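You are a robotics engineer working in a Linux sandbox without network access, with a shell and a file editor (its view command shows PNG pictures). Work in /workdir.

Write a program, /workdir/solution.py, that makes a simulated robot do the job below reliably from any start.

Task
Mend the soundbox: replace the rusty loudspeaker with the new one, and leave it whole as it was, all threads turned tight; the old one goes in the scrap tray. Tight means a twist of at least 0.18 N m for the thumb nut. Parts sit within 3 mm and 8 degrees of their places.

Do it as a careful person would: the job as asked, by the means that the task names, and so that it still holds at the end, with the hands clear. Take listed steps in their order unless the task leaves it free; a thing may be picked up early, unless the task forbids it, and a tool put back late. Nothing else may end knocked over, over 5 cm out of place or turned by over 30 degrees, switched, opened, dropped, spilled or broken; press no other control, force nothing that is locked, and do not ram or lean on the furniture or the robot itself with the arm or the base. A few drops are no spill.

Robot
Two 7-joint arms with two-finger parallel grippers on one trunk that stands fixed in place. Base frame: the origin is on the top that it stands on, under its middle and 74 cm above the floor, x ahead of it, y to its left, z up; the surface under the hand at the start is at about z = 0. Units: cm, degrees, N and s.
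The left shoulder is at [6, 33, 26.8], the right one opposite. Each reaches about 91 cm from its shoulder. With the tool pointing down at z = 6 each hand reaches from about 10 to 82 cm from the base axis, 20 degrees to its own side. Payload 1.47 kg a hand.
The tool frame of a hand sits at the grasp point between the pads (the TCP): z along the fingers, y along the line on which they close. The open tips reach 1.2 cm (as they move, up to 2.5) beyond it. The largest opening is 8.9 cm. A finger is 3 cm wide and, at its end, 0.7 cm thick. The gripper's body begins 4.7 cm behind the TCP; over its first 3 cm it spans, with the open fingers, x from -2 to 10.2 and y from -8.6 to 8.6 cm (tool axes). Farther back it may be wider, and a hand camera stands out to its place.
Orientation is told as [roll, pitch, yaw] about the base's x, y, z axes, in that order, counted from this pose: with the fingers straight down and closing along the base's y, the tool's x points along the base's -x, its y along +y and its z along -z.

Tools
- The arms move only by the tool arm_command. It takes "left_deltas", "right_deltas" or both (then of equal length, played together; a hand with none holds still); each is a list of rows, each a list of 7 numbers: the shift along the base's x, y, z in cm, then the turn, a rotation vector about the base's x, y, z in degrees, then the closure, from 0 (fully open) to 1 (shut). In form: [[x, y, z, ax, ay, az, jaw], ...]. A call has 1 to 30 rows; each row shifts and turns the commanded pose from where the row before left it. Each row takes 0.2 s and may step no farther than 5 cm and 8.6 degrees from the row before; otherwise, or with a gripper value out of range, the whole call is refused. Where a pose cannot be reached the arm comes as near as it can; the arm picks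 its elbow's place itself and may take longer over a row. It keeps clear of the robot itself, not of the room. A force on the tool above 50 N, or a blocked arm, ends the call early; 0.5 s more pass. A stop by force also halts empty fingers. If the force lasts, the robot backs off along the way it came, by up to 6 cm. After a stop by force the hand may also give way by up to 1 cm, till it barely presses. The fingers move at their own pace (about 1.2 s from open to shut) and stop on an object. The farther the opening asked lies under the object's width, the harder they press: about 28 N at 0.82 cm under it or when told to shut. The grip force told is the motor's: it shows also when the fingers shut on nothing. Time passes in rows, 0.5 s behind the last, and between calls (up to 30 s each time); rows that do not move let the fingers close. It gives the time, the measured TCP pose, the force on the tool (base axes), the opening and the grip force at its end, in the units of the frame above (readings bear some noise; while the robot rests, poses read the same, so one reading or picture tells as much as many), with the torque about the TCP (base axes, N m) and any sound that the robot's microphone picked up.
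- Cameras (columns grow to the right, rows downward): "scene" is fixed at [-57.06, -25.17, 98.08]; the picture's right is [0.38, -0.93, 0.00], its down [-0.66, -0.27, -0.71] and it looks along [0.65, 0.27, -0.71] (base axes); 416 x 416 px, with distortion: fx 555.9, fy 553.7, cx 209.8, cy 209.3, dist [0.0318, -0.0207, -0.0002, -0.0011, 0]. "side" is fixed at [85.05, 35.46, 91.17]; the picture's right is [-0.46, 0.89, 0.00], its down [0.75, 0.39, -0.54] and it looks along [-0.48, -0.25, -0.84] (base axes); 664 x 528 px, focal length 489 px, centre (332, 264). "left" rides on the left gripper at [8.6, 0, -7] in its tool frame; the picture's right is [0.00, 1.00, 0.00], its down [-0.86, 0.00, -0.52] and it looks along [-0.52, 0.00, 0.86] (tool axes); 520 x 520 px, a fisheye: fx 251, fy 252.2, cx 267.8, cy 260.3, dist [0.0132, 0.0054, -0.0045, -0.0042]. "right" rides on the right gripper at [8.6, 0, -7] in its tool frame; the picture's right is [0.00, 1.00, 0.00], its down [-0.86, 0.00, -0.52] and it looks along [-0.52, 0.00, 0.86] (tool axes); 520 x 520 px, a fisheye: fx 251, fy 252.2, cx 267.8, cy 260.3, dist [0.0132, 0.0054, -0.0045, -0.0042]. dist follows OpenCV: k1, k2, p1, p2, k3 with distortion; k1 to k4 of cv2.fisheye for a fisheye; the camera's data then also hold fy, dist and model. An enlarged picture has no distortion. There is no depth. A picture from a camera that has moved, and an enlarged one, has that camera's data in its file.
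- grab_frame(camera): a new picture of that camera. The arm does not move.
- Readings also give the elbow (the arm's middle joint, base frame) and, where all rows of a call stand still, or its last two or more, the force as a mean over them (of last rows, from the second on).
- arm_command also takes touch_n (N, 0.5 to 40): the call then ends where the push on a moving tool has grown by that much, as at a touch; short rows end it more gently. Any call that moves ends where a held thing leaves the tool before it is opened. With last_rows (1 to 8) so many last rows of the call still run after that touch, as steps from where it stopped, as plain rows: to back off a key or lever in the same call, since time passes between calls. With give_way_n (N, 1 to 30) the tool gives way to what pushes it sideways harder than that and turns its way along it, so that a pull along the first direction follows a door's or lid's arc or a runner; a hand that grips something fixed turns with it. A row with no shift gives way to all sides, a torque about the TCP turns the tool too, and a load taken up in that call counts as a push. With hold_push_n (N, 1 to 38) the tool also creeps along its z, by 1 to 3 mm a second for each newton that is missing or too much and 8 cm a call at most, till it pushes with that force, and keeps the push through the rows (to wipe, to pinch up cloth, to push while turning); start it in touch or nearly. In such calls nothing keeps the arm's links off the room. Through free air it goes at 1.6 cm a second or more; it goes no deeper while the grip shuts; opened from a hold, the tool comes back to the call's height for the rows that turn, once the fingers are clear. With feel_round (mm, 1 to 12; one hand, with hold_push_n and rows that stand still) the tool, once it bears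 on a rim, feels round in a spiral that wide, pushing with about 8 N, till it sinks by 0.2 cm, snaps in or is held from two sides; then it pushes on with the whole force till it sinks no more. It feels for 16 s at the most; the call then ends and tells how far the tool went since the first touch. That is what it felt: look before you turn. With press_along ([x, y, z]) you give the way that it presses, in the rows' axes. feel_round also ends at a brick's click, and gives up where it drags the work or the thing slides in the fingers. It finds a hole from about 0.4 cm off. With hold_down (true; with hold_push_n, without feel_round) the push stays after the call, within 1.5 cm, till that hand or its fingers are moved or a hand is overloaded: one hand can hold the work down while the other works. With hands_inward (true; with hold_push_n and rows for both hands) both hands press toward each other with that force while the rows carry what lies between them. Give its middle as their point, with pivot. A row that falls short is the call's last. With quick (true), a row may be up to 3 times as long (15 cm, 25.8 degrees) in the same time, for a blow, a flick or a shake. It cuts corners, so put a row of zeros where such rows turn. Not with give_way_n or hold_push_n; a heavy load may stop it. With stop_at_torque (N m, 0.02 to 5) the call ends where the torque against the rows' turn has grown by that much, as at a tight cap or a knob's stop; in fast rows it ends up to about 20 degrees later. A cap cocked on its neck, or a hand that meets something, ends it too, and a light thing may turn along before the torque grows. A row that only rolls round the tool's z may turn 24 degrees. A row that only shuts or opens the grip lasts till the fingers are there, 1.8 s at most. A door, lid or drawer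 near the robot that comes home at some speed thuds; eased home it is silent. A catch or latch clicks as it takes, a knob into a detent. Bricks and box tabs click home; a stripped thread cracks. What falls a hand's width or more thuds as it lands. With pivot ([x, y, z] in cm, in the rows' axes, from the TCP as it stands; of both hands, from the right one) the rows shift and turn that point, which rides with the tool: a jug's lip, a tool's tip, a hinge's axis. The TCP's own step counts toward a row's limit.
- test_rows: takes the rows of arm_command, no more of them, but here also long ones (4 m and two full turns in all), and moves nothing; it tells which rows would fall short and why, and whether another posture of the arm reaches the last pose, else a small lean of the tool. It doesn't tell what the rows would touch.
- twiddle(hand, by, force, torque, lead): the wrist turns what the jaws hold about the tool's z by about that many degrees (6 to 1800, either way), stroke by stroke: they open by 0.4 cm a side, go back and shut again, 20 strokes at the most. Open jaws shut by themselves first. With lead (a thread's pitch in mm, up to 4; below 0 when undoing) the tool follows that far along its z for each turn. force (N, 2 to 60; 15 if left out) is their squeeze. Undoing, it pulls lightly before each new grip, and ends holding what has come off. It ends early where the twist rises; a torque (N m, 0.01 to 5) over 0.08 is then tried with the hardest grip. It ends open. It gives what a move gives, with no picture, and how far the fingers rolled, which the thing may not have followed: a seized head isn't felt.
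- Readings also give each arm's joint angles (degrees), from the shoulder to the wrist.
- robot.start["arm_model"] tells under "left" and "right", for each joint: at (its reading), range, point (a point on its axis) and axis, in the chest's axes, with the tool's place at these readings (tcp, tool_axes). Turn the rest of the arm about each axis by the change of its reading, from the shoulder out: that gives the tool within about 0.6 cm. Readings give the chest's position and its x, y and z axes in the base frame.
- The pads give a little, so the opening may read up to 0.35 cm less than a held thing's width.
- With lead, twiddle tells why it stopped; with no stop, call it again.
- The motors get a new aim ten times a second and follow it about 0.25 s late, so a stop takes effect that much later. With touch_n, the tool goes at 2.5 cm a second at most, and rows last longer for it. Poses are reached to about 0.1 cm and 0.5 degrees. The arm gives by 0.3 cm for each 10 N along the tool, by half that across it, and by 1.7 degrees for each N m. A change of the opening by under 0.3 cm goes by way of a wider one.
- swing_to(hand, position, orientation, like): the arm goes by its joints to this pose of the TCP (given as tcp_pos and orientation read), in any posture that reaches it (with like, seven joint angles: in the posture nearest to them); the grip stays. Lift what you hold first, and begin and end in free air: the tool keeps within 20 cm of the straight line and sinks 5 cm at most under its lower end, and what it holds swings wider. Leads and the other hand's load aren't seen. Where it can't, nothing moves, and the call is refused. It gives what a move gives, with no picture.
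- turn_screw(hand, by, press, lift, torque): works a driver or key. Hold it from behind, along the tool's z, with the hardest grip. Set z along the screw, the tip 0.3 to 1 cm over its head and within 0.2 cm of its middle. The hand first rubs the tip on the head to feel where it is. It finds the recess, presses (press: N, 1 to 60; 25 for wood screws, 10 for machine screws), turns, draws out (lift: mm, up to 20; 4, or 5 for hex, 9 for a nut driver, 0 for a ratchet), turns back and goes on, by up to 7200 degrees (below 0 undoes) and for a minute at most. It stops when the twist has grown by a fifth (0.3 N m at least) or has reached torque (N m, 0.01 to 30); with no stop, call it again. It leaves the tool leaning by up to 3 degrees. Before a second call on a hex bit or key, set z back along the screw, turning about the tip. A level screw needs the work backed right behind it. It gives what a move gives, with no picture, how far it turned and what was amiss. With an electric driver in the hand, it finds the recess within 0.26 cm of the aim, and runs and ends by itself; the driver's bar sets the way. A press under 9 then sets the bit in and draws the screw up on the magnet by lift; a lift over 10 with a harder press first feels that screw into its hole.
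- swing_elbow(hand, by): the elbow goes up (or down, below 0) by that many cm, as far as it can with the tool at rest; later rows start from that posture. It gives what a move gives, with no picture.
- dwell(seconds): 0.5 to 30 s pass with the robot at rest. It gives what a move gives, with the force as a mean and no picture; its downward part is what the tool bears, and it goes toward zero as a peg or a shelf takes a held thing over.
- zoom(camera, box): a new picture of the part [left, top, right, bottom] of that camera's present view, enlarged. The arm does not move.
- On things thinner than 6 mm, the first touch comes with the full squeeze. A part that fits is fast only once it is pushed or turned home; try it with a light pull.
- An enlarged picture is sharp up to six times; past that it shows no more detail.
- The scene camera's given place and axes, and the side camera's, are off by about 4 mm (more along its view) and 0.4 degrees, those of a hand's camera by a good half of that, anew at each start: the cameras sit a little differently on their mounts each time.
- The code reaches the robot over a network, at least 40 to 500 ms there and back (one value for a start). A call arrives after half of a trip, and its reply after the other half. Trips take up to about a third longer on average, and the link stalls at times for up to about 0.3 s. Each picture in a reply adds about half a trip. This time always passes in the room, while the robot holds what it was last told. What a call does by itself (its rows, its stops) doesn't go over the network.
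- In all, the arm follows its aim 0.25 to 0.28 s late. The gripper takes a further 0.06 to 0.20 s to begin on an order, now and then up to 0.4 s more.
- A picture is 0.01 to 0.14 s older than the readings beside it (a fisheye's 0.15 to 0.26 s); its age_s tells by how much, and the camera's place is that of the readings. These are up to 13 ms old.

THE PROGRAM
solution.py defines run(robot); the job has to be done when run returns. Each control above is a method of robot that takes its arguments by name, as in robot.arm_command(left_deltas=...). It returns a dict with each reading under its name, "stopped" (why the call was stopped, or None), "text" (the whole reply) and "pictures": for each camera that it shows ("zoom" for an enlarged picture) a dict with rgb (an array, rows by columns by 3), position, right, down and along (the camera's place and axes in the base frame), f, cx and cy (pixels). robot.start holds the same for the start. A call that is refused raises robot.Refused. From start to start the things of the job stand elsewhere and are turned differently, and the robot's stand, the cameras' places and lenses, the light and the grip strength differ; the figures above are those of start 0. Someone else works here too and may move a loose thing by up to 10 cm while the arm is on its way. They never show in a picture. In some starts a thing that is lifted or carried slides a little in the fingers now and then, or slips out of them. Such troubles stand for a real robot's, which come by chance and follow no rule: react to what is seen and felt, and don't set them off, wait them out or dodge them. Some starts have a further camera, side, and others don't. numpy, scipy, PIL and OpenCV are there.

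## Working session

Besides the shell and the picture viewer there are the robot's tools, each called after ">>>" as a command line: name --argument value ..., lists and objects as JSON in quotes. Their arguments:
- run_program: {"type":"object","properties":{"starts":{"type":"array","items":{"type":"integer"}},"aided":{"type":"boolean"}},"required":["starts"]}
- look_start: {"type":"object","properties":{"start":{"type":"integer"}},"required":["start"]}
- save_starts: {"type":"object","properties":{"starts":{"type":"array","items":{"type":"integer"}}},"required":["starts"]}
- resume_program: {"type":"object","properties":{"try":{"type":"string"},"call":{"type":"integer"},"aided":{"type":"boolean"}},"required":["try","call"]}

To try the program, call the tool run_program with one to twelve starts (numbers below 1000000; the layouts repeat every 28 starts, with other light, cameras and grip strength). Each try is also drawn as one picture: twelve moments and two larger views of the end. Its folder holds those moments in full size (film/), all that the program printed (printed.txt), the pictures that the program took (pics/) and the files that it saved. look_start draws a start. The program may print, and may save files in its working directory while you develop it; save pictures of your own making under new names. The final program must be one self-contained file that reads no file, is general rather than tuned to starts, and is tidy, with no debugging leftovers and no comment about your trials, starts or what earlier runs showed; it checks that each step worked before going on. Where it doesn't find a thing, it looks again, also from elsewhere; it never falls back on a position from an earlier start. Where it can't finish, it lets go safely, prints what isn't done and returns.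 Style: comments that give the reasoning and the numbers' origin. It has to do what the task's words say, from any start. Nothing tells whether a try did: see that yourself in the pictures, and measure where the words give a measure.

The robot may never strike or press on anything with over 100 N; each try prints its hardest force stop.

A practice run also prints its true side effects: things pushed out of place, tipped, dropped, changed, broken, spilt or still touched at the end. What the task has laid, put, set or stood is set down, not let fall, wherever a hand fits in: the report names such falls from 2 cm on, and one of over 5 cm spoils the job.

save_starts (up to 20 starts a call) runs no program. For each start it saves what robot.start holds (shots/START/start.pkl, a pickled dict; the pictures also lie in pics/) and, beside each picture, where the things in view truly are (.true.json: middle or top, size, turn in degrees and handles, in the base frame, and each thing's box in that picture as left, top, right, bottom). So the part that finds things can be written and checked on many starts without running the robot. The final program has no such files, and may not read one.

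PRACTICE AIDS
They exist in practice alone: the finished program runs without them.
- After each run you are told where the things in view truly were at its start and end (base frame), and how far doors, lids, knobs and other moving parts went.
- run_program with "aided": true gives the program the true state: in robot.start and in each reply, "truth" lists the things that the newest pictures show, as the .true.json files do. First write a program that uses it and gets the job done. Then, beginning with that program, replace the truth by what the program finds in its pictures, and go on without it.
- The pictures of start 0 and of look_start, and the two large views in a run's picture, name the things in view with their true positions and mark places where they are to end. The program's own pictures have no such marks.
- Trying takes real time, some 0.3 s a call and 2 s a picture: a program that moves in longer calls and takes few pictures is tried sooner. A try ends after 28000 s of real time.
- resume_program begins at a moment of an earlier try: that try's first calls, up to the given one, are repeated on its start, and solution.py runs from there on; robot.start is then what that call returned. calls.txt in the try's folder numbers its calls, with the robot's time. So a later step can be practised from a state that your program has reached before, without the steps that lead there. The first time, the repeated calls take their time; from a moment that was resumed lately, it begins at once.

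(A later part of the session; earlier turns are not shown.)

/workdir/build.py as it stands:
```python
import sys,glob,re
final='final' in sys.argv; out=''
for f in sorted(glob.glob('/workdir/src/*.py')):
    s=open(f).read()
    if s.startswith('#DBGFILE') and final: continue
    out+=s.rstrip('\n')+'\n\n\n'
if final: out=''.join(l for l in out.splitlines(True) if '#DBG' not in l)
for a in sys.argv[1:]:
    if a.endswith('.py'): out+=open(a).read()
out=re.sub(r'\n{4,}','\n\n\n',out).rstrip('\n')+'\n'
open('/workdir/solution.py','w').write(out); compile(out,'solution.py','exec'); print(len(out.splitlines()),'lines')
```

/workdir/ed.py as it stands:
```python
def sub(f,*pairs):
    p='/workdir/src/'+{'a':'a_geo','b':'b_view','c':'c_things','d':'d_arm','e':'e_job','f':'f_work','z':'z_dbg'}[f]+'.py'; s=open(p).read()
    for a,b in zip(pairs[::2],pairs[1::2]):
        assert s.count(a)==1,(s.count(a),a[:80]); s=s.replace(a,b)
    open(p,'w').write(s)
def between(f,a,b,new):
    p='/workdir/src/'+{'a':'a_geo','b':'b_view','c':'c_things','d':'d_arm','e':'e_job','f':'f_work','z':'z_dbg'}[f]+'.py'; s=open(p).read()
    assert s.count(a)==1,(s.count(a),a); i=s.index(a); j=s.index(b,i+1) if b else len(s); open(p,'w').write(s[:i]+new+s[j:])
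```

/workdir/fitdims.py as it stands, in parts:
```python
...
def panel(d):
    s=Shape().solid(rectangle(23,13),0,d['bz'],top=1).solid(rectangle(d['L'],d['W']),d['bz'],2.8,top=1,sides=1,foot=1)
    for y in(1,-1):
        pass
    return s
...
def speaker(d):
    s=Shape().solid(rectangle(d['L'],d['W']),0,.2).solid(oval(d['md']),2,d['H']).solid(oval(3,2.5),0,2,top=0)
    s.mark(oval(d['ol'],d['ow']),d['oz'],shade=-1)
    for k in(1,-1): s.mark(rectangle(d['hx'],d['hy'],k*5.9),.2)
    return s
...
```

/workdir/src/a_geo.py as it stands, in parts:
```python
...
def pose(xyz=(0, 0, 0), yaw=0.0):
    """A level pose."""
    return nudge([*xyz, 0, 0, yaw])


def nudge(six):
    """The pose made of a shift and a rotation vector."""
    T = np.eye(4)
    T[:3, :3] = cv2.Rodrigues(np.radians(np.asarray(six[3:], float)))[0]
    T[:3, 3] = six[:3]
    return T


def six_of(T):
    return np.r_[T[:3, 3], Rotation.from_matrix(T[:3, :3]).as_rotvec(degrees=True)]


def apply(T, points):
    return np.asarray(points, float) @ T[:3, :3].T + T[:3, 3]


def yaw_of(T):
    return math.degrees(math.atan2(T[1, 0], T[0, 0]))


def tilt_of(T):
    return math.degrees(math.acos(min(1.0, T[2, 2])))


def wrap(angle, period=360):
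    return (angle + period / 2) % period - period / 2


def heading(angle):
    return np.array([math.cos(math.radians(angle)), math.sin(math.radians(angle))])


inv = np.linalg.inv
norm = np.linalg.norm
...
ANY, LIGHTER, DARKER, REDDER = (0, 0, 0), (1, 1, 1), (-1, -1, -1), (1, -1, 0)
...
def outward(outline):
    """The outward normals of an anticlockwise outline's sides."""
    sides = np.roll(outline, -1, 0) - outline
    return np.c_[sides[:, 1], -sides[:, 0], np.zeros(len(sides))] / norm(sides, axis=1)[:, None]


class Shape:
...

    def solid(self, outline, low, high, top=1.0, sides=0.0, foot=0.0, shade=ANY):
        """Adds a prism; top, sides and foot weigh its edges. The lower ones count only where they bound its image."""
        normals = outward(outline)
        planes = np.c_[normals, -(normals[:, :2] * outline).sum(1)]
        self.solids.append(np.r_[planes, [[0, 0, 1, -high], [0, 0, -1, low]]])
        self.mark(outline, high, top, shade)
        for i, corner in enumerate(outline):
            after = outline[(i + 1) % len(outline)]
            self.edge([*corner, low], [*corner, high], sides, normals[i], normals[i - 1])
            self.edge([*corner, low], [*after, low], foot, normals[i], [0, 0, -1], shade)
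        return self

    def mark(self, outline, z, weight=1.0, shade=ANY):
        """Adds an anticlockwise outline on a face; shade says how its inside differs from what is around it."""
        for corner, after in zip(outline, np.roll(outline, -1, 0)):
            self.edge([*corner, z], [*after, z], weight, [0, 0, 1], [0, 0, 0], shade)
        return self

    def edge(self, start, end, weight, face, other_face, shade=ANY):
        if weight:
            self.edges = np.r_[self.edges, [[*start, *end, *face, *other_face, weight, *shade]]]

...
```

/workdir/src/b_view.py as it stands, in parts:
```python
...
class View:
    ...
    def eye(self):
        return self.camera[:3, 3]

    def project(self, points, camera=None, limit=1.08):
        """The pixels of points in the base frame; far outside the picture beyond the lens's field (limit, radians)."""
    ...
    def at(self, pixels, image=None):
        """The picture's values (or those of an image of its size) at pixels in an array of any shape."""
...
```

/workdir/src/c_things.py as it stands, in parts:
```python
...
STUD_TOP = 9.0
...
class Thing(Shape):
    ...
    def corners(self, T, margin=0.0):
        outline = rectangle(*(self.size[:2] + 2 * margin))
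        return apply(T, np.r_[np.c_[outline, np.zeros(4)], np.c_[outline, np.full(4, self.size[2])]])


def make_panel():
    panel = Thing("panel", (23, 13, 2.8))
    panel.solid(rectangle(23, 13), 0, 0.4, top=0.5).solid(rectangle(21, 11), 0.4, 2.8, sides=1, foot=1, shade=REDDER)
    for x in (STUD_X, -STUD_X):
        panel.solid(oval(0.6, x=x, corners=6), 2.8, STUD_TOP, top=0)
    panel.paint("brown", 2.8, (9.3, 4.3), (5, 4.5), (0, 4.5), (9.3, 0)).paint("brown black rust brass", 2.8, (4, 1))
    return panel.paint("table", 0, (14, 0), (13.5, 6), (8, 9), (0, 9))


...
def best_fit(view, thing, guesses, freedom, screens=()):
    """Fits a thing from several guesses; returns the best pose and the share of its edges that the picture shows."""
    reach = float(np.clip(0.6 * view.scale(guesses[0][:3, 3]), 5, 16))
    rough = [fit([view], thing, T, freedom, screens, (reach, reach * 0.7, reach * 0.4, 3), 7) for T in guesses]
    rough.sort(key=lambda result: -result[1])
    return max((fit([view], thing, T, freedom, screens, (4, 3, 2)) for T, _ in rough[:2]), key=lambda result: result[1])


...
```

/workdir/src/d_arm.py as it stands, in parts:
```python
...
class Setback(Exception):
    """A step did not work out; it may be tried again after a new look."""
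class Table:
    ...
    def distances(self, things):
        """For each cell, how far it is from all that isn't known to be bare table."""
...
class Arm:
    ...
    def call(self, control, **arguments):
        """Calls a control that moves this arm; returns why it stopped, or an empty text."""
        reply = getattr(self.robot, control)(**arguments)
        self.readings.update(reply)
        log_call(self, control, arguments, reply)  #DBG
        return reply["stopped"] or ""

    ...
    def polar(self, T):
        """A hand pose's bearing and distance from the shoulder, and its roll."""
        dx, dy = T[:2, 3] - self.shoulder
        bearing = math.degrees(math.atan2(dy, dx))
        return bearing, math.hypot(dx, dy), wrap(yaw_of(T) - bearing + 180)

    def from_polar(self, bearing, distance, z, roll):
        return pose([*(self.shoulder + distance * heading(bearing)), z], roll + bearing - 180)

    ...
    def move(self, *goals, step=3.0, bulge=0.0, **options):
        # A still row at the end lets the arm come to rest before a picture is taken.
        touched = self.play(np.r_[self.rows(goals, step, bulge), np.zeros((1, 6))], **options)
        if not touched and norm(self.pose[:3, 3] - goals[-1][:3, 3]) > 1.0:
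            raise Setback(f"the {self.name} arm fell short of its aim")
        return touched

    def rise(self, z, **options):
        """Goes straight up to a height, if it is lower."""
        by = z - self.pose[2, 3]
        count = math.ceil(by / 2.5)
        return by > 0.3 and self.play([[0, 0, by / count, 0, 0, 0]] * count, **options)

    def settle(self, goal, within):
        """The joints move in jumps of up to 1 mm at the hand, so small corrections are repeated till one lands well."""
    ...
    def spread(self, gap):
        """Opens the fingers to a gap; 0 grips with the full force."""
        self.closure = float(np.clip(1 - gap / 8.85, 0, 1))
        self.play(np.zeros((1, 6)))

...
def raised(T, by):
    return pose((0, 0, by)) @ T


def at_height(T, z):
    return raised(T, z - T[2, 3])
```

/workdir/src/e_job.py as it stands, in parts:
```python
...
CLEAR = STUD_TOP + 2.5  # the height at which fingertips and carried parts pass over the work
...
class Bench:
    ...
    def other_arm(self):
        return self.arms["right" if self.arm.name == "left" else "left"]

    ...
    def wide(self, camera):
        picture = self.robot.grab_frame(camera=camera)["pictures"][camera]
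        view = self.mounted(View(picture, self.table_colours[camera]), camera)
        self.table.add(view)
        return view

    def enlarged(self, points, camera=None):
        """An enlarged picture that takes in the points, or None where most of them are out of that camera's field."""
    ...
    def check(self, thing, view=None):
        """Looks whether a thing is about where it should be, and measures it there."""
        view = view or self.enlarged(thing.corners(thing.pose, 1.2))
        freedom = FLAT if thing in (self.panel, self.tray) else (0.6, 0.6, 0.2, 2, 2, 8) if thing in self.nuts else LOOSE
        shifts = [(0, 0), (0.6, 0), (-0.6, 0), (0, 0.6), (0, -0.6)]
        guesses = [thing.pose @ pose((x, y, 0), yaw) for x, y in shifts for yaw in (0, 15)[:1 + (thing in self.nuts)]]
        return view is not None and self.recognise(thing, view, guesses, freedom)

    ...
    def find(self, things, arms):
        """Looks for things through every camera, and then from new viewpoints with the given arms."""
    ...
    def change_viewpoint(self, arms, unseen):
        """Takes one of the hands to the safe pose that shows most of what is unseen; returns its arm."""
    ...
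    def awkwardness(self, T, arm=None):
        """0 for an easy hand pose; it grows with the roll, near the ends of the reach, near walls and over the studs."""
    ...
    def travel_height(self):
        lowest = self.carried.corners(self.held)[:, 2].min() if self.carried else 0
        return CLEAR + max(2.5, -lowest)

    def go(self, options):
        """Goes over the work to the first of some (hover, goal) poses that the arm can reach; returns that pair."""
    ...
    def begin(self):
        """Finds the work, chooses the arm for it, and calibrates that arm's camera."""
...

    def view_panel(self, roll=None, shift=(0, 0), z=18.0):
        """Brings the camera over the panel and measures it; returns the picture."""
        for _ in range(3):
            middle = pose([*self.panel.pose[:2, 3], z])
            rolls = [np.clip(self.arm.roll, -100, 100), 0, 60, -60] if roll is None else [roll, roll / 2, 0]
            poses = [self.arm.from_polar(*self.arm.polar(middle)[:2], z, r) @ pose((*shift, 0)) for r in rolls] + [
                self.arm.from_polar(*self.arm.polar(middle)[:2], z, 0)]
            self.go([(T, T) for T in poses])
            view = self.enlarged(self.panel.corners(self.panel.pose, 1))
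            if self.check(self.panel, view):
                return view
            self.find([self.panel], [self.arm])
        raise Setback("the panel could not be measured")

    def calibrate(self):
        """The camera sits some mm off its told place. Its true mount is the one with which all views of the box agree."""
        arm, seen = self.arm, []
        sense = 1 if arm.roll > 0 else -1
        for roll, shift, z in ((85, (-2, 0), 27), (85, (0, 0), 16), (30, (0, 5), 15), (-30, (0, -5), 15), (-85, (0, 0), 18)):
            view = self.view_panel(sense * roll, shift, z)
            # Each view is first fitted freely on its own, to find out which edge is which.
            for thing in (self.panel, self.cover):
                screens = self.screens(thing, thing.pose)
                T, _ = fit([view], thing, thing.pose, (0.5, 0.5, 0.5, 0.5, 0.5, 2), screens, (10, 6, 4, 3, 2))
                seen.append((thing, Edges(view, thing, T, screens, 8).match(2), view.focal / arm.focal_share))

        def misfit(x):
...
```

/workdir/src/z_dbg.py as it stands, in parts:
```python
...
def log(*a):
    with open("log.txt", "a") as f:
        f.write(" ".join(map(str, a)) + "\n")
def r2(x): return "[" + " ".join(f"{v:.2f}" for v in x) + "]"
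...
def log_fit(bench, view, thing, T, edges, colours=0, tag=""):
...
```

View /workdir/v/a.png

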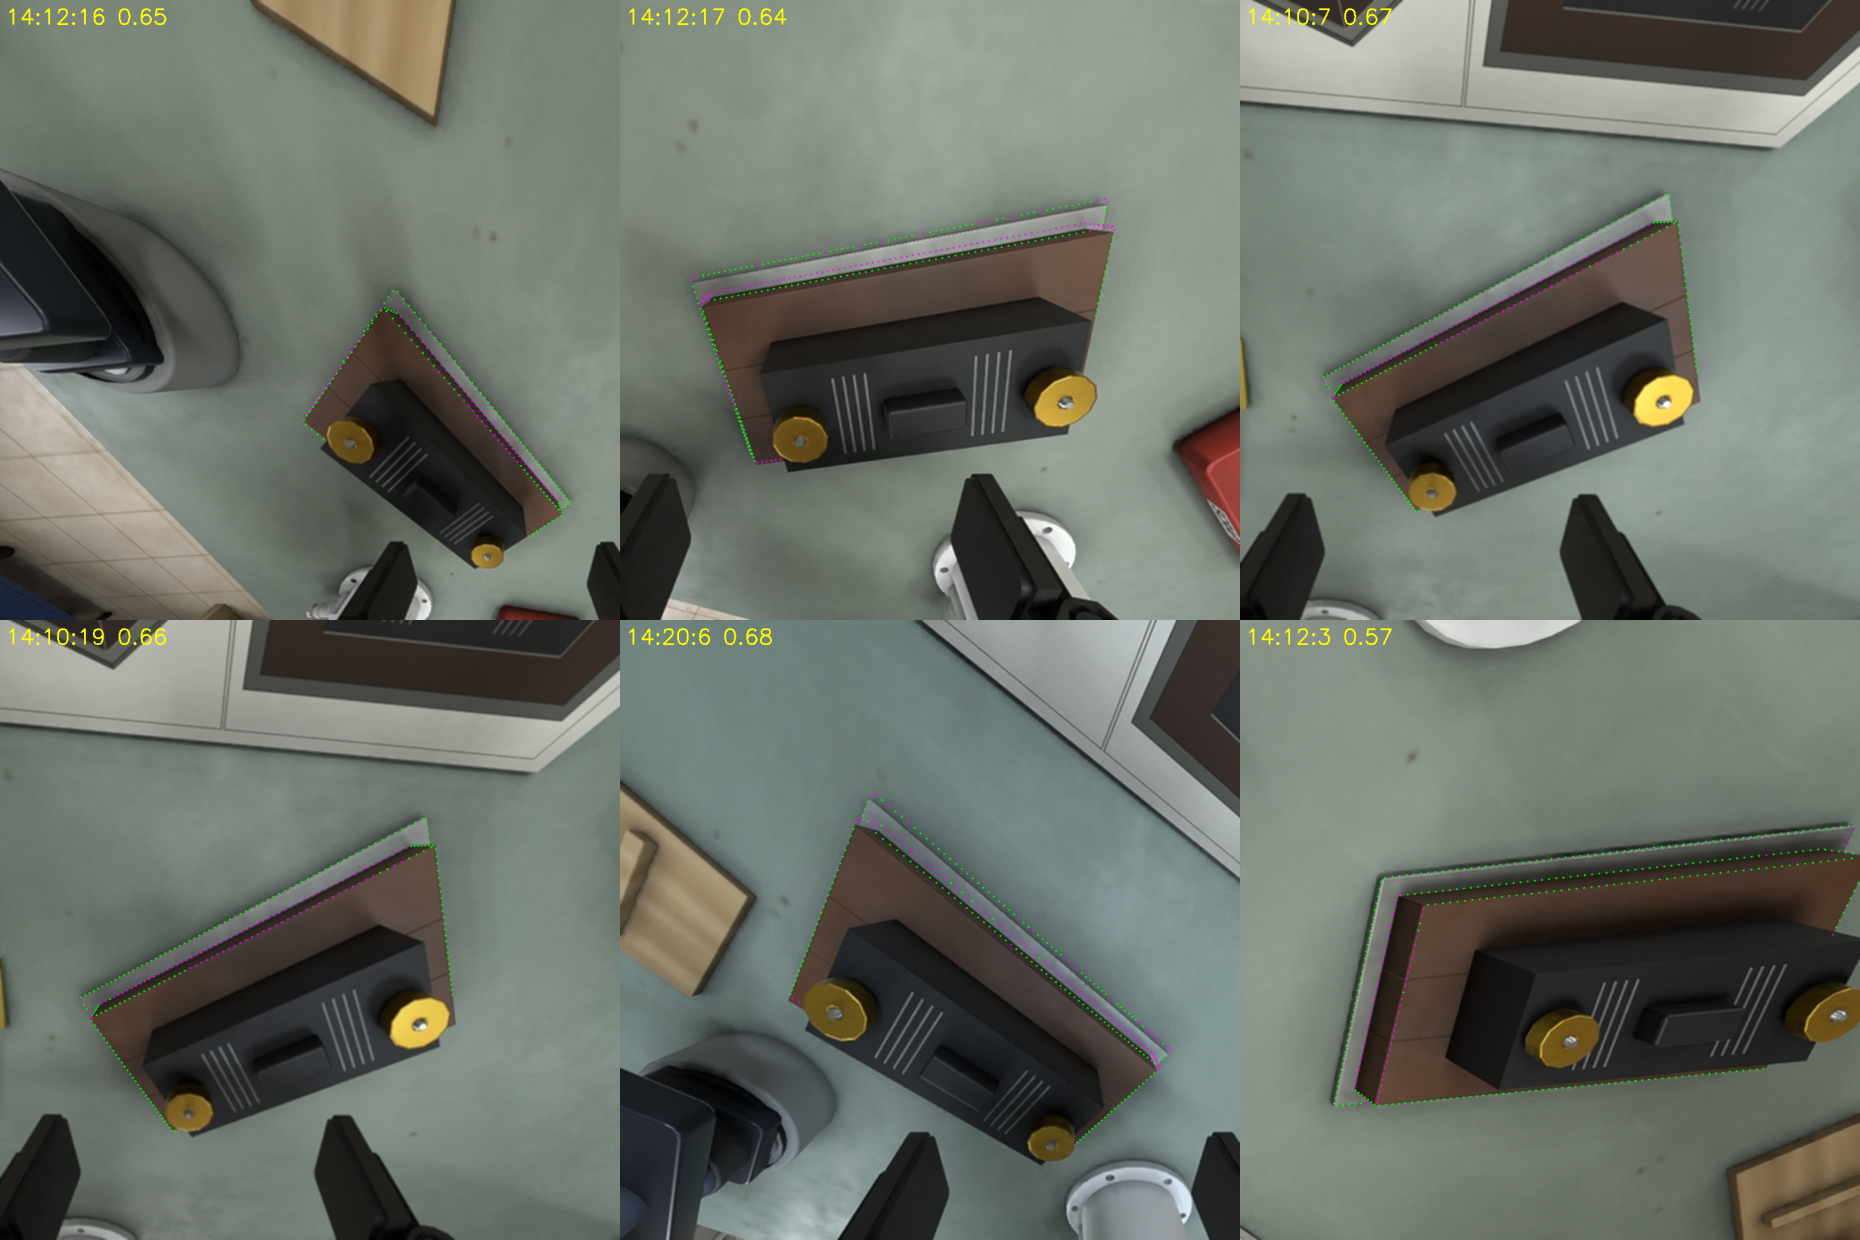

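```bash
cd /workdir && python3 - <<'E'
from ed import *
between('a','    def solid(self','    def mark(','''    def solid(self, outline, low, high, top=1.0, sides=0.0, foot=0.0, shades=(ANY, ANY, ANY)):
        """Adds a prism; top, sides and foot weigh its edges, of which the lower ones count only at its image's border.

        shades are those of its top against the background, of its top against a side, and of a side at its foot.
        """
        normals, up = outward(outline), np.array([0, 0, 1])
        planes = np.c_[normals, -(normals[:, :2] * outline).sum(1)]
        self.solids.append(np.r_[planes, [[0, 0, 1, -high], [0, 0, -1, low]]])
        for i, (corner, after) in enumerate(zip(outline, np.roll(outline, -1, 0))):
            self.edge([*corner, high], [*after, high], top, up, normals[i], shades[0])
            self.edge([*corner, high], [*after, high], top / 2, up, -normals[i], shades[1])
            self.edge([*corner, low], [*after, low], foot, normals[i], -up, shades[2])
            self.edge([*corner, low], [*corner, high], sides, normals[i], normals[i - 1])
        return self

''')
sub('a','''other_face, shade=ANY):
''','''other_face, shade=ANY):
        """Adds an edge, which shows when just one of the two faces is turned to the eye."""
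''')
sub('c','sides=1, foot=1, shade=REDDER)','sides=1, foot=1, shades=(REDDER, LIGHTER, DARKER))','0, 0.4, top=0.5)','0, 0.4, top=0.4)')
between('e','    def view_panel(','    def calibrate(','''    def view_panel(self, roll=None, shift=0.0, z=19.0):
        """Brings the camera over the panel, from where all its outline shows, and measures it; returns the picture."""
        for _ in range(3):
            middle = pose([*self.panel.pose[:2, 3], z], yaw_of(self.panel.pose))
            if roll is None:
                poses = sorted((middle, middle @ pose(yaw=180)), key=self.awkwardness)
            else:
                poses = [self.arm.from_polar(*self.arm.polar(middle)[:2], z, share * roll) for share in (1, 0.5, 0)]
            self.go([(T @ pose((x, y, 0)),) * 2 for T in poses for x, y in ((4, shift), (0, 0))])
            view = self.enlarged(self.panel.corners(self.panel.pose, 0.5))
            if self.check(self.panel, view):
                return view
            self.find([self.panel], [self.arm])
        raise Setback("the panel could not be measured")

''')
sub('e','((85, (-2, 0), 27), (85, (0, 0), 16), (30, (0, 5), 15), (-30, (0, -5), 15), (-85, (0, 0), 18))','((85, 0, 29), (85, 0, 16), (30, 4, 16), (-30, -4, 16), (-85, 0, 19))')
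E
cat > src/f_work.py <<'E'
# ---------------------------------------------------------------------------------------------------------------------
# The job
# ---------------------------------------------------------------------------------------------------------------------

PITCH = 0.8  # of the nuts' thread, in mm
TIGHT = 0.26  # N m; 0.18 is asked for, and the wrist's reading is good to about 0.04
THREAD_LENGTH = 0.45  # a nut drops freely down its stud till it is this far over its seat

# Where to aim next when a part lands on the studs' tips: again at the middle, then on ever wider rings around it.
AIMS = [(0, 0)] * 3 + [tuple(radius * heading(angle + turn)) for radius, turn in ((0.07, 0), (0.12, 45), (0.17, 0), (0.23, 45))
                       for angle in (0, 180, 90, 270)]


class Mender(Bench):
    """Takes the soundbox apart and builds it up again with one hand, looking before and after each step."""

    def __init__(self, robot):
        super().__init__(robot)
        self.places = dict(self.built)
        self.places[self.new] = self.places[self.old]
        self.label = None

    def steps(self):
        """What is to be done, in the order of the leaflet: (what it is for, how, with which part)."""
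        return [("take off the", self.put_aside, part) for part in (*self.nuts, self.cover, self.strap)] + [
            ("scrap the", self.scrap, self.old)] + [
            ("fit the", self.build_in, part) for part in (self.new, self.strap, self.cover, *self.nuts)]

    # -----------------------------------------------------------------------------------------------------------------
    # Taking hold
    # -----------------------------------------------------------------------------------------------------------------

    def grips(self, part):
        """The hand poses that hold a part across its width, the handiest first."""
        middle = part.pose @ pose((0, 0, part.grip))
        if part in self.built or tilt_of(middle) < 3:
            middle = pose(middle[:3, 3], yaw_of(self.panel.pose if part in self.built and part in self.nuts else middle))
        turns = range(0, 360, 180 if part in self.built else part.symmetry)

        def cost(grip):
            if part in self.built or part is self.old or part in self.nuts:
                return self.awkwardness(grip)
            return self.awkwardness(grip) + min(cost for cost, _ in self.seats(part, inv(grip) @ part.pose))

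        return sorted((middle @ pose(yaw=turn) for turn in turns), key=cost)

    def seats(self, part, held):
        """The ways a held part can go on the panel, as (cost, place), the best first. As it was before is preferred."""
        options = []
        for turn in range(0, 360, part.symmetry):
            place = self.places[part] @ pose(yaw=turn)
            hand = self.panel.pose @ place @ inv(held)
            # The panel is measured best with the camera over its middle line.
            askew = abs(wrap(yaw_of(hand) - yaw_of(self.panel.pose), 180)) / 20
            options.append((self.awkwardness(hand) + (askew if part in self.nuts else 1.2 * (turn > 0)), place))
        return sorted(options, key=lambda option: option[0])

    def approach(self, part):
        """Brings the open fingers down around a part, following it if it has been moved."""
        arm = self.arm
        for _ in range(4):
            if part in self.built:
                self.view_panel()
            _, grip = self.go([(grip @ pose((0, 0, 7 if part in self.built else 10)), grip) for grip in self.grips(part)])
            arm.spread(part.width + 2.2)
            offset = inv(part.pose) @ grip
            for height in (2.5, 0):
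                expected = part.pose
                view = self.enlarged(part.corners(part.pose, 1.2))
                if not self.check(part, view):
                    arm.rise(self.travel_height() + 4)
                    self.find([self.panel] * (part in self.built) + [part], [arm])
                    break
                if norm(part.pose[:3, 3] - expected[:3, 3]) > 1.5:
                    break
                if height and part in (self.old, self.new):
                    self.read_label(part, view)
                grip = part.pose @ offset if part not in self.nuts else pose(part.pose[:3, 3] - expected[:3, 3]) @ grip
                if part in self.built or tilt_of(grip) < 3:
                    grip = pose(grip[:3, 3], yaw_of(grip))
                if arm.move(grip @ pose((0, 0, height)), step=0.5 if height else 0.25, touch_n=5):
                    break
            else:
                arm.settle(grip, 0.07)
                return
        raise Setback(f"the fingers could not get around the {part.name}")

    def read_label(self, speaker, view):
        """Nothing but the label on its magnet tells a speaker's ends apart; the new one is turned like the old one."""
        x, y = np.meshgrid(np.linspace(-1.2, 1.2, 48), np.linspace(-0.5, 0.5, 20))
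        light = view.at(view.project(apply(speaker.pose, np.dstack([x, y, 0 * x + speaker.size[2]]))), view.tints)[..., 2]
        label = cv2.GaussianBlur(light, (0, 0), 0.8) - cv2.GaussianBlur(light, (0, 0), 3)
        if speaker is self.old:
            self.label = label if self.label is None else self.label
        elif self.label is not None:
            alike = [cv2.matchTemplate(turned, self.label[2:-2, 2:-2], cv2.TM_CCOEFF_NORMED).max() for turned in (label, label[::-1, ::-1].copy())]
            log("   label", r2(alike))  #DBG
            self.places[speaker] = self.places[self.old] @ pose(yaw=180 * int(np.argmax(alike)))

    def take(self, part):
        """Picks up a part from wherever it is, and lifts it clear of the work."""
        if self.carried is part:
            return
        self.approach(part)
        arm, held = self.arm, inv(self.arm.pose) @ part.pose
        if part in self.nuts and part in self.built and not self.turn_nut(-1, "come off"):
            raise Setback("the thumb nut did not come off")
        arm.spread(0)
        if abs(arm.gap - part.width) > 0.4:
            arm.spread(part.width + 2.2)
            raise Setback(f"the fingers missed the {part.name}")
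        held[1, 3] = 0
        self.carried, self.held = part, held
        self.built.pop(part, None)
        if arm.rise(self.travel_height(), touch_n=15):
            raise Setback(f"the {part.name} is stuck")
        self.measure_hold()

    def measure_hold(self):
        """Makes sure that the part is still in the hand, and finds how it sits there. It can slide along the pads."""
        part, arm = self.carried, self.arm
        if arm.gap < part.width - 0.6:
            raise Setback(f"the {part.name} has slipped out of the fingers")
        T = arm.pose @ self.held
        view = self.enlarged(part.corners(T, 0.6))
        slides = [(0, 0, 0)] + [(x, z, 0) for x in (-0.8, -0.4, 0, 0.4, 0.8) for z in (0, -0.5) if x or z]
        slides += [(0, 0, pitch) for pitch in (-14, -7, 7, 14)] * (part not in self.nuts)
        guesses = [arm.pose @ nudge([x, 0, z, 0, pitch, 0]) @ self.held for x, z, pitch in slides]
        freedom = (0.5, 0.15, 0.4, 1, 5, 2)
        if part in self.nuts:
            guesses, freedom = [T @ pose(yaw=yaw) for T in guesses for yaw in (0, 15)], (0.4, 0.4, 0.15, 1.5, 1.5, 8)
        T, edges = best_fit(view, part, guesses, freedom, [(self.panel, self.panel.pose)])
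        log_fit(self, view, part, T, edges, tag="held")  #DBG
        log("   held", r2(six_of(inv(view.hand) @ T)))  #DBG
        if edges < 0.45:
            raise Setback(f"the {part.name} can't be made out in the hand")
        self.held = inv(view.hand) @ T
        part.pose = T

    def let_go(self):
        part, arm = self.carried, self.arm
        part.pose, self.carried = arm.pose @ self.held, None
        arm.spread(part.width + 1.6)

    def turn_nut(self, sense, goal):
        """Turns the nut between the fingers on (1) or off (-1); returns whether it ended with the goal's words."""
        # A call lasts for about three turns, and the thread has between six and seven.
        for _ in range(5):
            stopped = self.arm.call("twiddle", hand=self.arm.name, by=1800 * sense, lead=PITCH * sense,
                                    **({"torque": TIGHT} if sense > 0 else {}))
            if goal in stopped or "hold nothing" in stopped or "twist" in stopped or "limit" in stopped:
                break
        return goal in stopped

    # -----------------------------------------------------------------------------------------------------------------
    # Setting down
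    # -----------------------------------------------------------------------------------------------------------------

    def set_down(self, targets):
        """Lowers the part in the hand at the first of the target poses that can be reached, till it rests, and lets go."""
        arm, part = self.arm, self.carried
        hands = [T @ inv(self.held) for T in targets]
        _, hand = self.go([(at_height(hand, self.travel_height()), hand) for hand in hands])
        target = hand @ self.held
        self.measure_hold()
        if part in self.nuts:
            target = pose(target[:3, 3], yaw_of(part.pose))
        hand = target @ inv(self.held)
        if not arm.move(at_height(hand, arm.pose[2, 3]), raised(hand, 0.7), step=0.5, touch_n=4):
            arm.move(raised(hand, -0.25), step=0.1, touch_n=2.5)
        if arm.pose[2, 3] > hand[2, 3] + 0.45:
            self.blocked.append(target[:2, 3])
            raise Setback(f"something is in the way under the {part.name}")
        if arm.gap < part.width - 0.6:
            raise Setback(f"the {part.name} has slipped out of the fingers")
        self.let_go()
        arm.rise(hand[2, 3] + 10)
        if not self.check(part):
            self.find([part], [arm])

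    def free_spots(self, part):
        """Poses on bare table for the part in the hand: with room for the hand, in easy reach, near the panel."""
        lying = [thing for thing in self.things if thing not in self.built and thing is not part]
        room = self.table.distances([thing for thing in lying if thing in (self.panel, self.tray, self.new, self.cover)])
        distance = norm(self.table.points[..., :2] - self.arm.shoulder, axis=2)
        cells = np.argwhere((room > 4) & (distance > 20) & (distance < 68))
        cells = cells[(cells % 2 == 0).all(1)]
        xy, rows, options = self.table.points[tuple(cells.T)][:, :2], np.linspace(-1, 1, 5)[:, None], []
        others = np.concatenate([apply(thing.pose, rows * [thing.size[0] / 2 - 1, 0, 0])[:, :2] for thing in lying]
                                + [[spot] for spot in self.blocked] + [[self.other_arm.pose[:2, 3]]])
        cost = np.maximum(10 - room[tuple(cells.T)], 0) / 2 + norm(xy - self.panel.pose[:2, 3], axis=1) / 15
        cost += np.maximum(22 - norm(xy - self.other_arm.pose[:2, 3], axis=1), 0) / 4 + np.maximum(15 - norm(xy, axis=1), 0) / 2
        cost += np.maximum(8 - norm(xy[:, None] - others, axis=2).min(1), 0)
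        for index in np.argsort(cost)[:150]:
            for roll in (-90, -60, -30, 0, 30, 60, 90):
                hand = self.arm.from_polar(*self.arm.polar(pose((*xy[index], 0)))[:2], part.grip, roll)
                T = pose((*xy[index], 0), yaw_of(hand @ self.held))
                line = apply(T, rows * [part.size[0] / 2 - 1, 0, 0])[:, :2]
                around = ndimage.map_coordinates(room, (line - self.table.points[0, 0, :2]).T, order=1).min()
                around = min(around, norm(line[:, None] - others, axis=2).min() - 3) - part.size[1] / 2
                if around > 1:
                    options.append((cost[index] + max(0, 3.5 - around) + self.awkwardness(hand), T))
        return [T for _, T in sorted(options, key=lambda option: option[0])[:120:10]]

    def put_aside(self, part):
        self.take(part)
        self.wide(self.arm.name)
        spots = self.free_spots(part)
        if not spots:
            self.change_viewpoint([self.arm], ~self.table.bare)
            raise Setback(f"there is no room for the {part.name}")
        self.set_down(spots)

    def scrap(self, part):
        """Lays the old speaker in the tray. The tray is measured from beside it, where the speaker does not hide it."""
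        self.take(part)
        for _ in range(3):
            targets = [self.tray.pose @ pose((x, y, 0.4), turn + skew) for turn in (0, 180)
                       for x, y, skew in [(0, 0, 0), (1.5, 1.5, 0), (1.5, -1.5, 0), (-1.5, 1.5, 0), (-1.5, -1.5, 0), (0, 0, 22), (0, 0, -22)]]
            targets.sort(key=lambda T: round(self.awkwardness(T @ inv(self.held)), 0))
            hands = [T @ inv(self.held) for T in targets]
            self.go([(at_height(hand @ pose((x, 0, 0)), self.travel_height() + 1), hand) for hand in hands for x in (6, 0)])
            expected = self.tray.pose
            if not self.check(self.tray):
                self.find([self.tray], [self.arm])
            elif norm(self.tray.pose[:2, 3] - expected[:2, 3]) < 1.5:
                break
        self.set_down([self.tray.pose @ inv(expected) @ T for T in targets])
        if not self.is_scrapped():
            raise Setback(f"the {part.name} is not in the tray")

    def is_scrapped(self):
        return (abs(self.old.corners(inv(self.tray.pose) @ self.old.pose)[:4]) < (10, 6.5, 2)).all()

    # -----------------------------------------------------------------------------------------------------------------
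    # Building in
    # -----------------------------------------------------------------------------------------------------------------

    def onto_studs(self, part):
        """Lowers the part in the hand over the studs and down to its seat; returns its place on the panel."""
        arm, tips = self.arm, STUD_TOP - part.plate - part.seat
        self.view_panel(z=self.travel_height() + 2)
        places = [place for _, place in self.seats(part, self.held)]
        hands = [self.panel.pose @ place @ inv(self.held) for place in places]
        _, chosen = self.go([(at_height(hand, self.travel_height()), hand) for hand in hands])
        place = next(place for place, hand in zip(places, hands) if hand is chosen)

        def hand(height, aim=(0, 0)):
            return self.panel.pose @ pose((*aim, height)) @ place @ inv(self.held)

        for aim in AIMS:
            self.measure_hold()
            if part in self.nuts:
                place = pose(place[:3, 3], yaw_of(inv(self.panel.pose) @ part.pose))
            if not self.check(self.panel) or norm(hand(0)[:2, 3] - arm.pose[:2, 3]) > 3:
                raise Setback("the panel is not where it was")
            clear = at_height(hand(0, aim), max(arm.pose[2, 3], hand(tips + 0.8)[2, 3]))
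            if not arm.move(clear, hand(tips + 0.25, aim), step=0.5, touch_n=5):
                arm.settle(hand(tips + 0.25, aim), 0.04)
                touched = arm.move(hand(tips - 0.6, aim), step=0.1, touch_n=3)
                log("   AIM", part.name, r2(aim), "off", r2(six_of(inv(hand(tips)) @ arm.pose)), touched)  #DBG
                if arm.pose[2, 3] < hand(tips - 0.35)[2, 3]:
                    break
            arm.rise(hand(tips + 1.2)[2, 3])
        else:
            raise Setback(f"the {part.name} does not go over the studs")

        rest = THREAD_LENGTH if part in self.nuts else 0
        for _ in range(5):
            # A stud that rubs in its hole may end a move early.
            if arm.pose[2, 3] > hand(rest + 0.8)[2, 3] and arm.move(hand(rest + 0.5, aim), step=0.4, touch_n=7):
                continue
            arm.move(hand(rest - 0.25, aim), step=0.1, touch_n=4)
            log("   SEAT", part.name, r2(six_of(inv(hand(rest)) @ arm.pose)))  #DBG
            if arm.pose[2, 3] < hand(rest + 0.2)[2, 3]:
                return place
        raise Setback(f"the {part.name} does not go down to its seat")

    def build_in(self, part):
        if not (part in self.built and self.is_seated(part)):
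            self.take(part)
            self.built[part] = self.onto_studs(part)
        if part in self.nuts:
            if self.carried is None:
                self.approach(part)
            self.carried = None
            tight = self.turn_nut(1, "rose to the torque")
            self.arm.spread(part.width + 1.6)
            if not tight:
                raise Setback("the thumb nut did not come tight")
        elif self.carried:
            self.let_go()
        self.arm.rise(CLEAR + 4)
        if not self.is_seated(part):
            raise Setback(f"the {part.name} does not sit in its place")

    def is_seated(self, part):
        """Looks whether a part lies in its place on the panel, well within the 3 mm and 8 degrees allowed."""
        view = self.view_panel()
        if not (self.check(part, view) or self.check(part)):
            return False
        error = inv(self.panel.pose @ self.built[part]) @ part.pose
        log("   SEATED", part.name, r2(six_of(error)))  #DBG
        return norm(error[:2, 3]) < 0.25 and abs(error[2, 3]) < 0.25 and tilt_of(error) < 4

    # -----------------------------------------------------------------------------------------------------------------
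    # When something goes wrong
    # -----------------------------------------------------------------------------------------------------------------

    def recover(self):
        """Gets the hand clear of the work, and looks for the part that it held if that is gone."""
        part, arm = self.carried, self.arm
        if part is not None and arm.gap < part.width - 0.6:
            part.pose, self.carried = pose((*arm.pose[:2, 3], 0), yaw_of(part.pose)), None
            arm.rise(CLEAR + 8)
            arm.spread(8.85)
            self.find([part], [arm])
        arm.rise(self.travel_height())

    def withdraw(self):
        """Lays down what is still in the hand, and lifts the hand away from the work."""
        try:
            if self.carried is not None:
                self.put_aside(self.carried)
        except (Setback, self.robot.Refused) as trouble:
            print(f"The hand could not be emptied: {trouble}.")
        self.arm.rise(30)


def run(robot):
    mender = Mender(robot)
    steps = [("find the", lambda _: mender.begin(), mender.panel), *mender.steps()]
    for index, (verb, action, part) in enumerate(steps):
        log("STEP", verb, part.name)  #DBG
        for attempt in range(6):
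            try:
                if attempt:
                    mender.recover()
                action(part)
                break
            except (Setback, robot.Refused) as trouble:
                print(f"Trying to {verb} {part.name}: {trouble}.")
                log("SETBACK", trouble)  #DBG
        else:
            print("Not done: " + "; ".join(f"{verb} {part.name}" for verb, _, part in steps[index:]) + ".")
            break
    else:
        print("The soundbox is mended.")
    mender.withdraw()
E
python3 build.py;  python3 replay.py 014_start10 014_start12 014_start20
```

```text
1342 lines
014_start10 01p:0.81,z-0.8 02n:0.93,z-0.2 03s:0.81,z-0.0 04p:0.89,z-0.7 05p:0.88,z-0.6 06p:0.87,z-0.7 07p:0.98,z-0.6 08p:0.99,z-0.6 09p:0.99,z-0.7 10p:0.99,z-0.6 11p:0.80,z-0.0 12p:0.86,z-0.5 13p:0.46,z-0.1 14p:0.86,z-0.7 15p:0.89,z-0.7 16p:0.87,z-0.7 17p:0.88,z-0.6 18p:0.87,z-0.7 19p:0.98,z-0.7 20p:0.99,z-0.6
014_start12 01p:0.08,z-0.0 02n:0.95,z1.1 03p:0.84,z-0.4 04s:0.99,z-0.6 05s:0.99,z-0.6 06s:0.99,z-0.7 07p:0.83,z-0.4 08p:0.88,z-0.4 09p:0.93,z-0.5 10p:0.87,z-0.5 11p:0.94,z-0.4 12p:0.86,z-0.5 13p:0.81,z-0.4 14p:0.64,z-0.6 15p:0.93,z-0.6 16p:0.90,z-0.4 17p:0.93,z-0.4 18p:0.86,z-0.5
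014_start20 01p:0.94,z-0.2 02n:0.92,z1.1 03s:0.93,z-0.1 04p:0.99,z0.1 05p:0.98,z0.1 06p:0.97,z0.1 07p:0.78,z0.0 08p:0.75,z0.1
```

>>> run_program --starts '[0,12,5]'

```text
start 0: the program ran to its end; ended at 1007 s after 351 calls; force stops 0; side effects: none; picture: runs/015_start0/film.png
truly, at the start (base frame, cm): speaker panel middle [38.3, 12.7, 4.5], turned -103.0 degrees; new loudspeaker middle [60.2, 37.6, 2.3], turned -136.0 degrees; rear cover middle [38.3, 12.7, 5.7], turned -103.0 degrees; thumb nut middle [39.6, 18.4, 8.0], turned -103.0 degrees; thumb nut middle [36.9, 6.9, 8.0], turned -103.0 degrees; pod scrap top [13.4, -10.3, 0.4], turned -161.0 degrees; leaflet middle [60.2, -2.1, 13.3], turned -132.0 degrees; spares board middle [53.3, 40.2, 0.8], turned -147.0 degrees; scrap tray middle [13.4, -10.3, 1.5], turned -161.0 degrees
truly, at the end (base frame, cm): speaker panel middle [38.2, 12.7, 4.5], turned -103.0 degrees; new loudspeaker middle [30.1, 44.0, 1.6], turned -155.0 degrees; clamp strap middle [11.9, 7.8, 0.6], turned -77.0 degrees; rear cover middle [58.0, 22.0, 2.9], turned 48.0 degrees; thumb nut middle [19.9, 12.1, 0.8], turned -57.0 degrees; thumb nut middle [34.3, 36.0, 0.8], turned 98.0 degrees; rusty loudspeaker middle [13.2, -10.4, 2.0], turned -161.0 degrees; pod scrap top [13.4, -10.3, 0.4], turned -161.0 degrees; spares board middle [53.3, 40.2, 0.8], turned -147.0 degrees
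Trying to fit the new loudspeaker: the panel is not where it was.
Trying to fit the new loudspeaker: the panel is not where it was.
Trying to fit the new loudspeaker: the panel is not where it was.
Trying to fit the new loudspeaker: the panel is not where it was.
Trying to fit the new loudspeaker: the panel is not where it was.
Trying to fit the new loudspeaker: the panel is not where it was.
Not done: fit the new loudspeaker; fit the clamp strap; fit the rear cover; fit the thumb nut; fit the thumb nut.

start 12: the program ran to its end; ended at 328 s after 461 calls; force stops 0; side effects: none; picture: runs/015_start12/film.png
truly, at the start (base frame, cm): speaker panel middle [19.3, -13.2, 4.5], turned -54.0 degrees; new loudspeaker middle [25.6, 21.3, 2.8], turned -110.0 degrees; rear cover middle [19.3, -13.2, 5.7], turned -54.0 degrees; thumb nut middle [15.8, -8.4, 8.0], turned -54.0 degrees; thumb nut middle [22.8, -17.9, 8.0], turned -54.0 degrees; pod scrap top [25.1, -47.2, 0.4], turned -109.0 degrees; leaflet middle [50.9, -8.2, 13.3], turned -94.0 degrees; scrap tray middle [25.1, -47.2, 1.5], turned -109.0 degrees; spares board middle [22.0, 16.0, 0.8], turned -117.0 degrees
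truly, at the end (base frame, cm): speaker panel middle [19.3, -13.2, 4.5], turned -54.0 degrees; new loudspeaker middle [25.6, 21.3, 2.8], turned -110.0 degrees; rear cover middle [19.3, -13.2, 5.7], turned -54.0 degrees; thumb nut middle [15.8, -8.4, 8.0], turned -54.0 degrees; thumb nut middle [22.8, -17.9, 8.0], turned -54.0 degrees; pod scrap top [25.1, -47.2, 0.4], turned -109.0 degrees; spares board middle [22.0, 16.0, 0.8], turned -117.0 degrees; leaflet middle [50.9, -8.2, 13.3], turned -94.0 degrees
Trying to take off the thumb nut: the fingers could not get around the thumb nut.
Trying to take off the thumb nut: the fingers could not get around the thumb nut.
Trying to take off the thumb nut: the fingers could not get around the thumb nut.
Trying to take off the thumb nut: the fingers could not get around the thumb nut.
Trying to take off the thumb nut: the fingers could not get around the thumb nut.
Trying to take off the thumb nut: the fingers could not get around the thumb nut.
Not done: take off the thumb nut; take off the thumb nut; take off the rear cover; take off the clamp strap; scrap the rusty loudspeaker; fit the new loudspeaker; fit the clamp strap; fit the rear cover; fit the thumb nut; fit the thumb nut.

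start 5: the program ran to its end; ended at 244 s after 374 calls; force stops 0; side effects: none; picture: runs/015_start5/film.png
truly, at the start (base frame, cm): speaker panel middle [24.7, 20.2, 4.5], turned -153.0 degrees; new loudspeaker middle [50.4, 26.2, 1.6], turned 65.0 degrees; rear cover middle [24.7, 20.2, 5.7], turned -153.0 degrees; thumb nut middle [29.9, 22.8, 8.0], turned -153.0 degrees; thumb nut middle [19.4, 17.5, 8.0], turned -153.0 degrees; pod scrap top [11.9, -9.7, 0.4], turned -134.0 degrees; leaflet middle [52.7, 2.9, 13.3], turned -129.0 degrees; spares board middle [46.1, 37.9, 0.8], turned -130.0 degrees; scrap tray middle [11.9, -9.7, 1.5], turned -134.0 degrees
truly, at the end (base frame, cm): speaker panel middle [24.7, 20.2, 4.5], turned -153.0 degrees; new loudspeaker middle [50.4, 26.2, 1.6], turned 65.0 degrees; rear cover middle [24.7, 20.2, 5.7], turned -153.0 degrees; thumb nut middle [29.9, 22.8, 8.0], turned -153.0 degrees; thumb nut middle [19.4, 17.5, 8.0], turned -153.0 degrees; pod scrap top [11.9, -9.7, 0.4], turned -134.0 degrees; leaflet middle [52.7, 2.9, 13.3], turned -129.0 degrees; spares board middle [46.1, 37.9, 0.8], turned -130.0 degrees
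Trying to take off the thumb nut: the fingers could not get around the thumb nut.
Trying to take off the thumb nut: the fingers could not get around the thumb nut.
Trying to take off the thumb nut: the fingers could not get around the thumb nut.
Trying to take off the thumb nut: the fingers could not get around the thumb nut.
Trying to take off the thumb nut: the fingers could not get around the thumb nut.
Trying to take off the thumb nut: the fingers could not get around the thumb nut.
Not done: take off the thumb nut; take off the thumb nut; take off the rear cover; take off the clamp strap; scrap the rusty loudspeaker; fit the new loudspeaker; fit the clamp strap; fit the rear cover; fit the thumb nut; fit the thumb nut.
```

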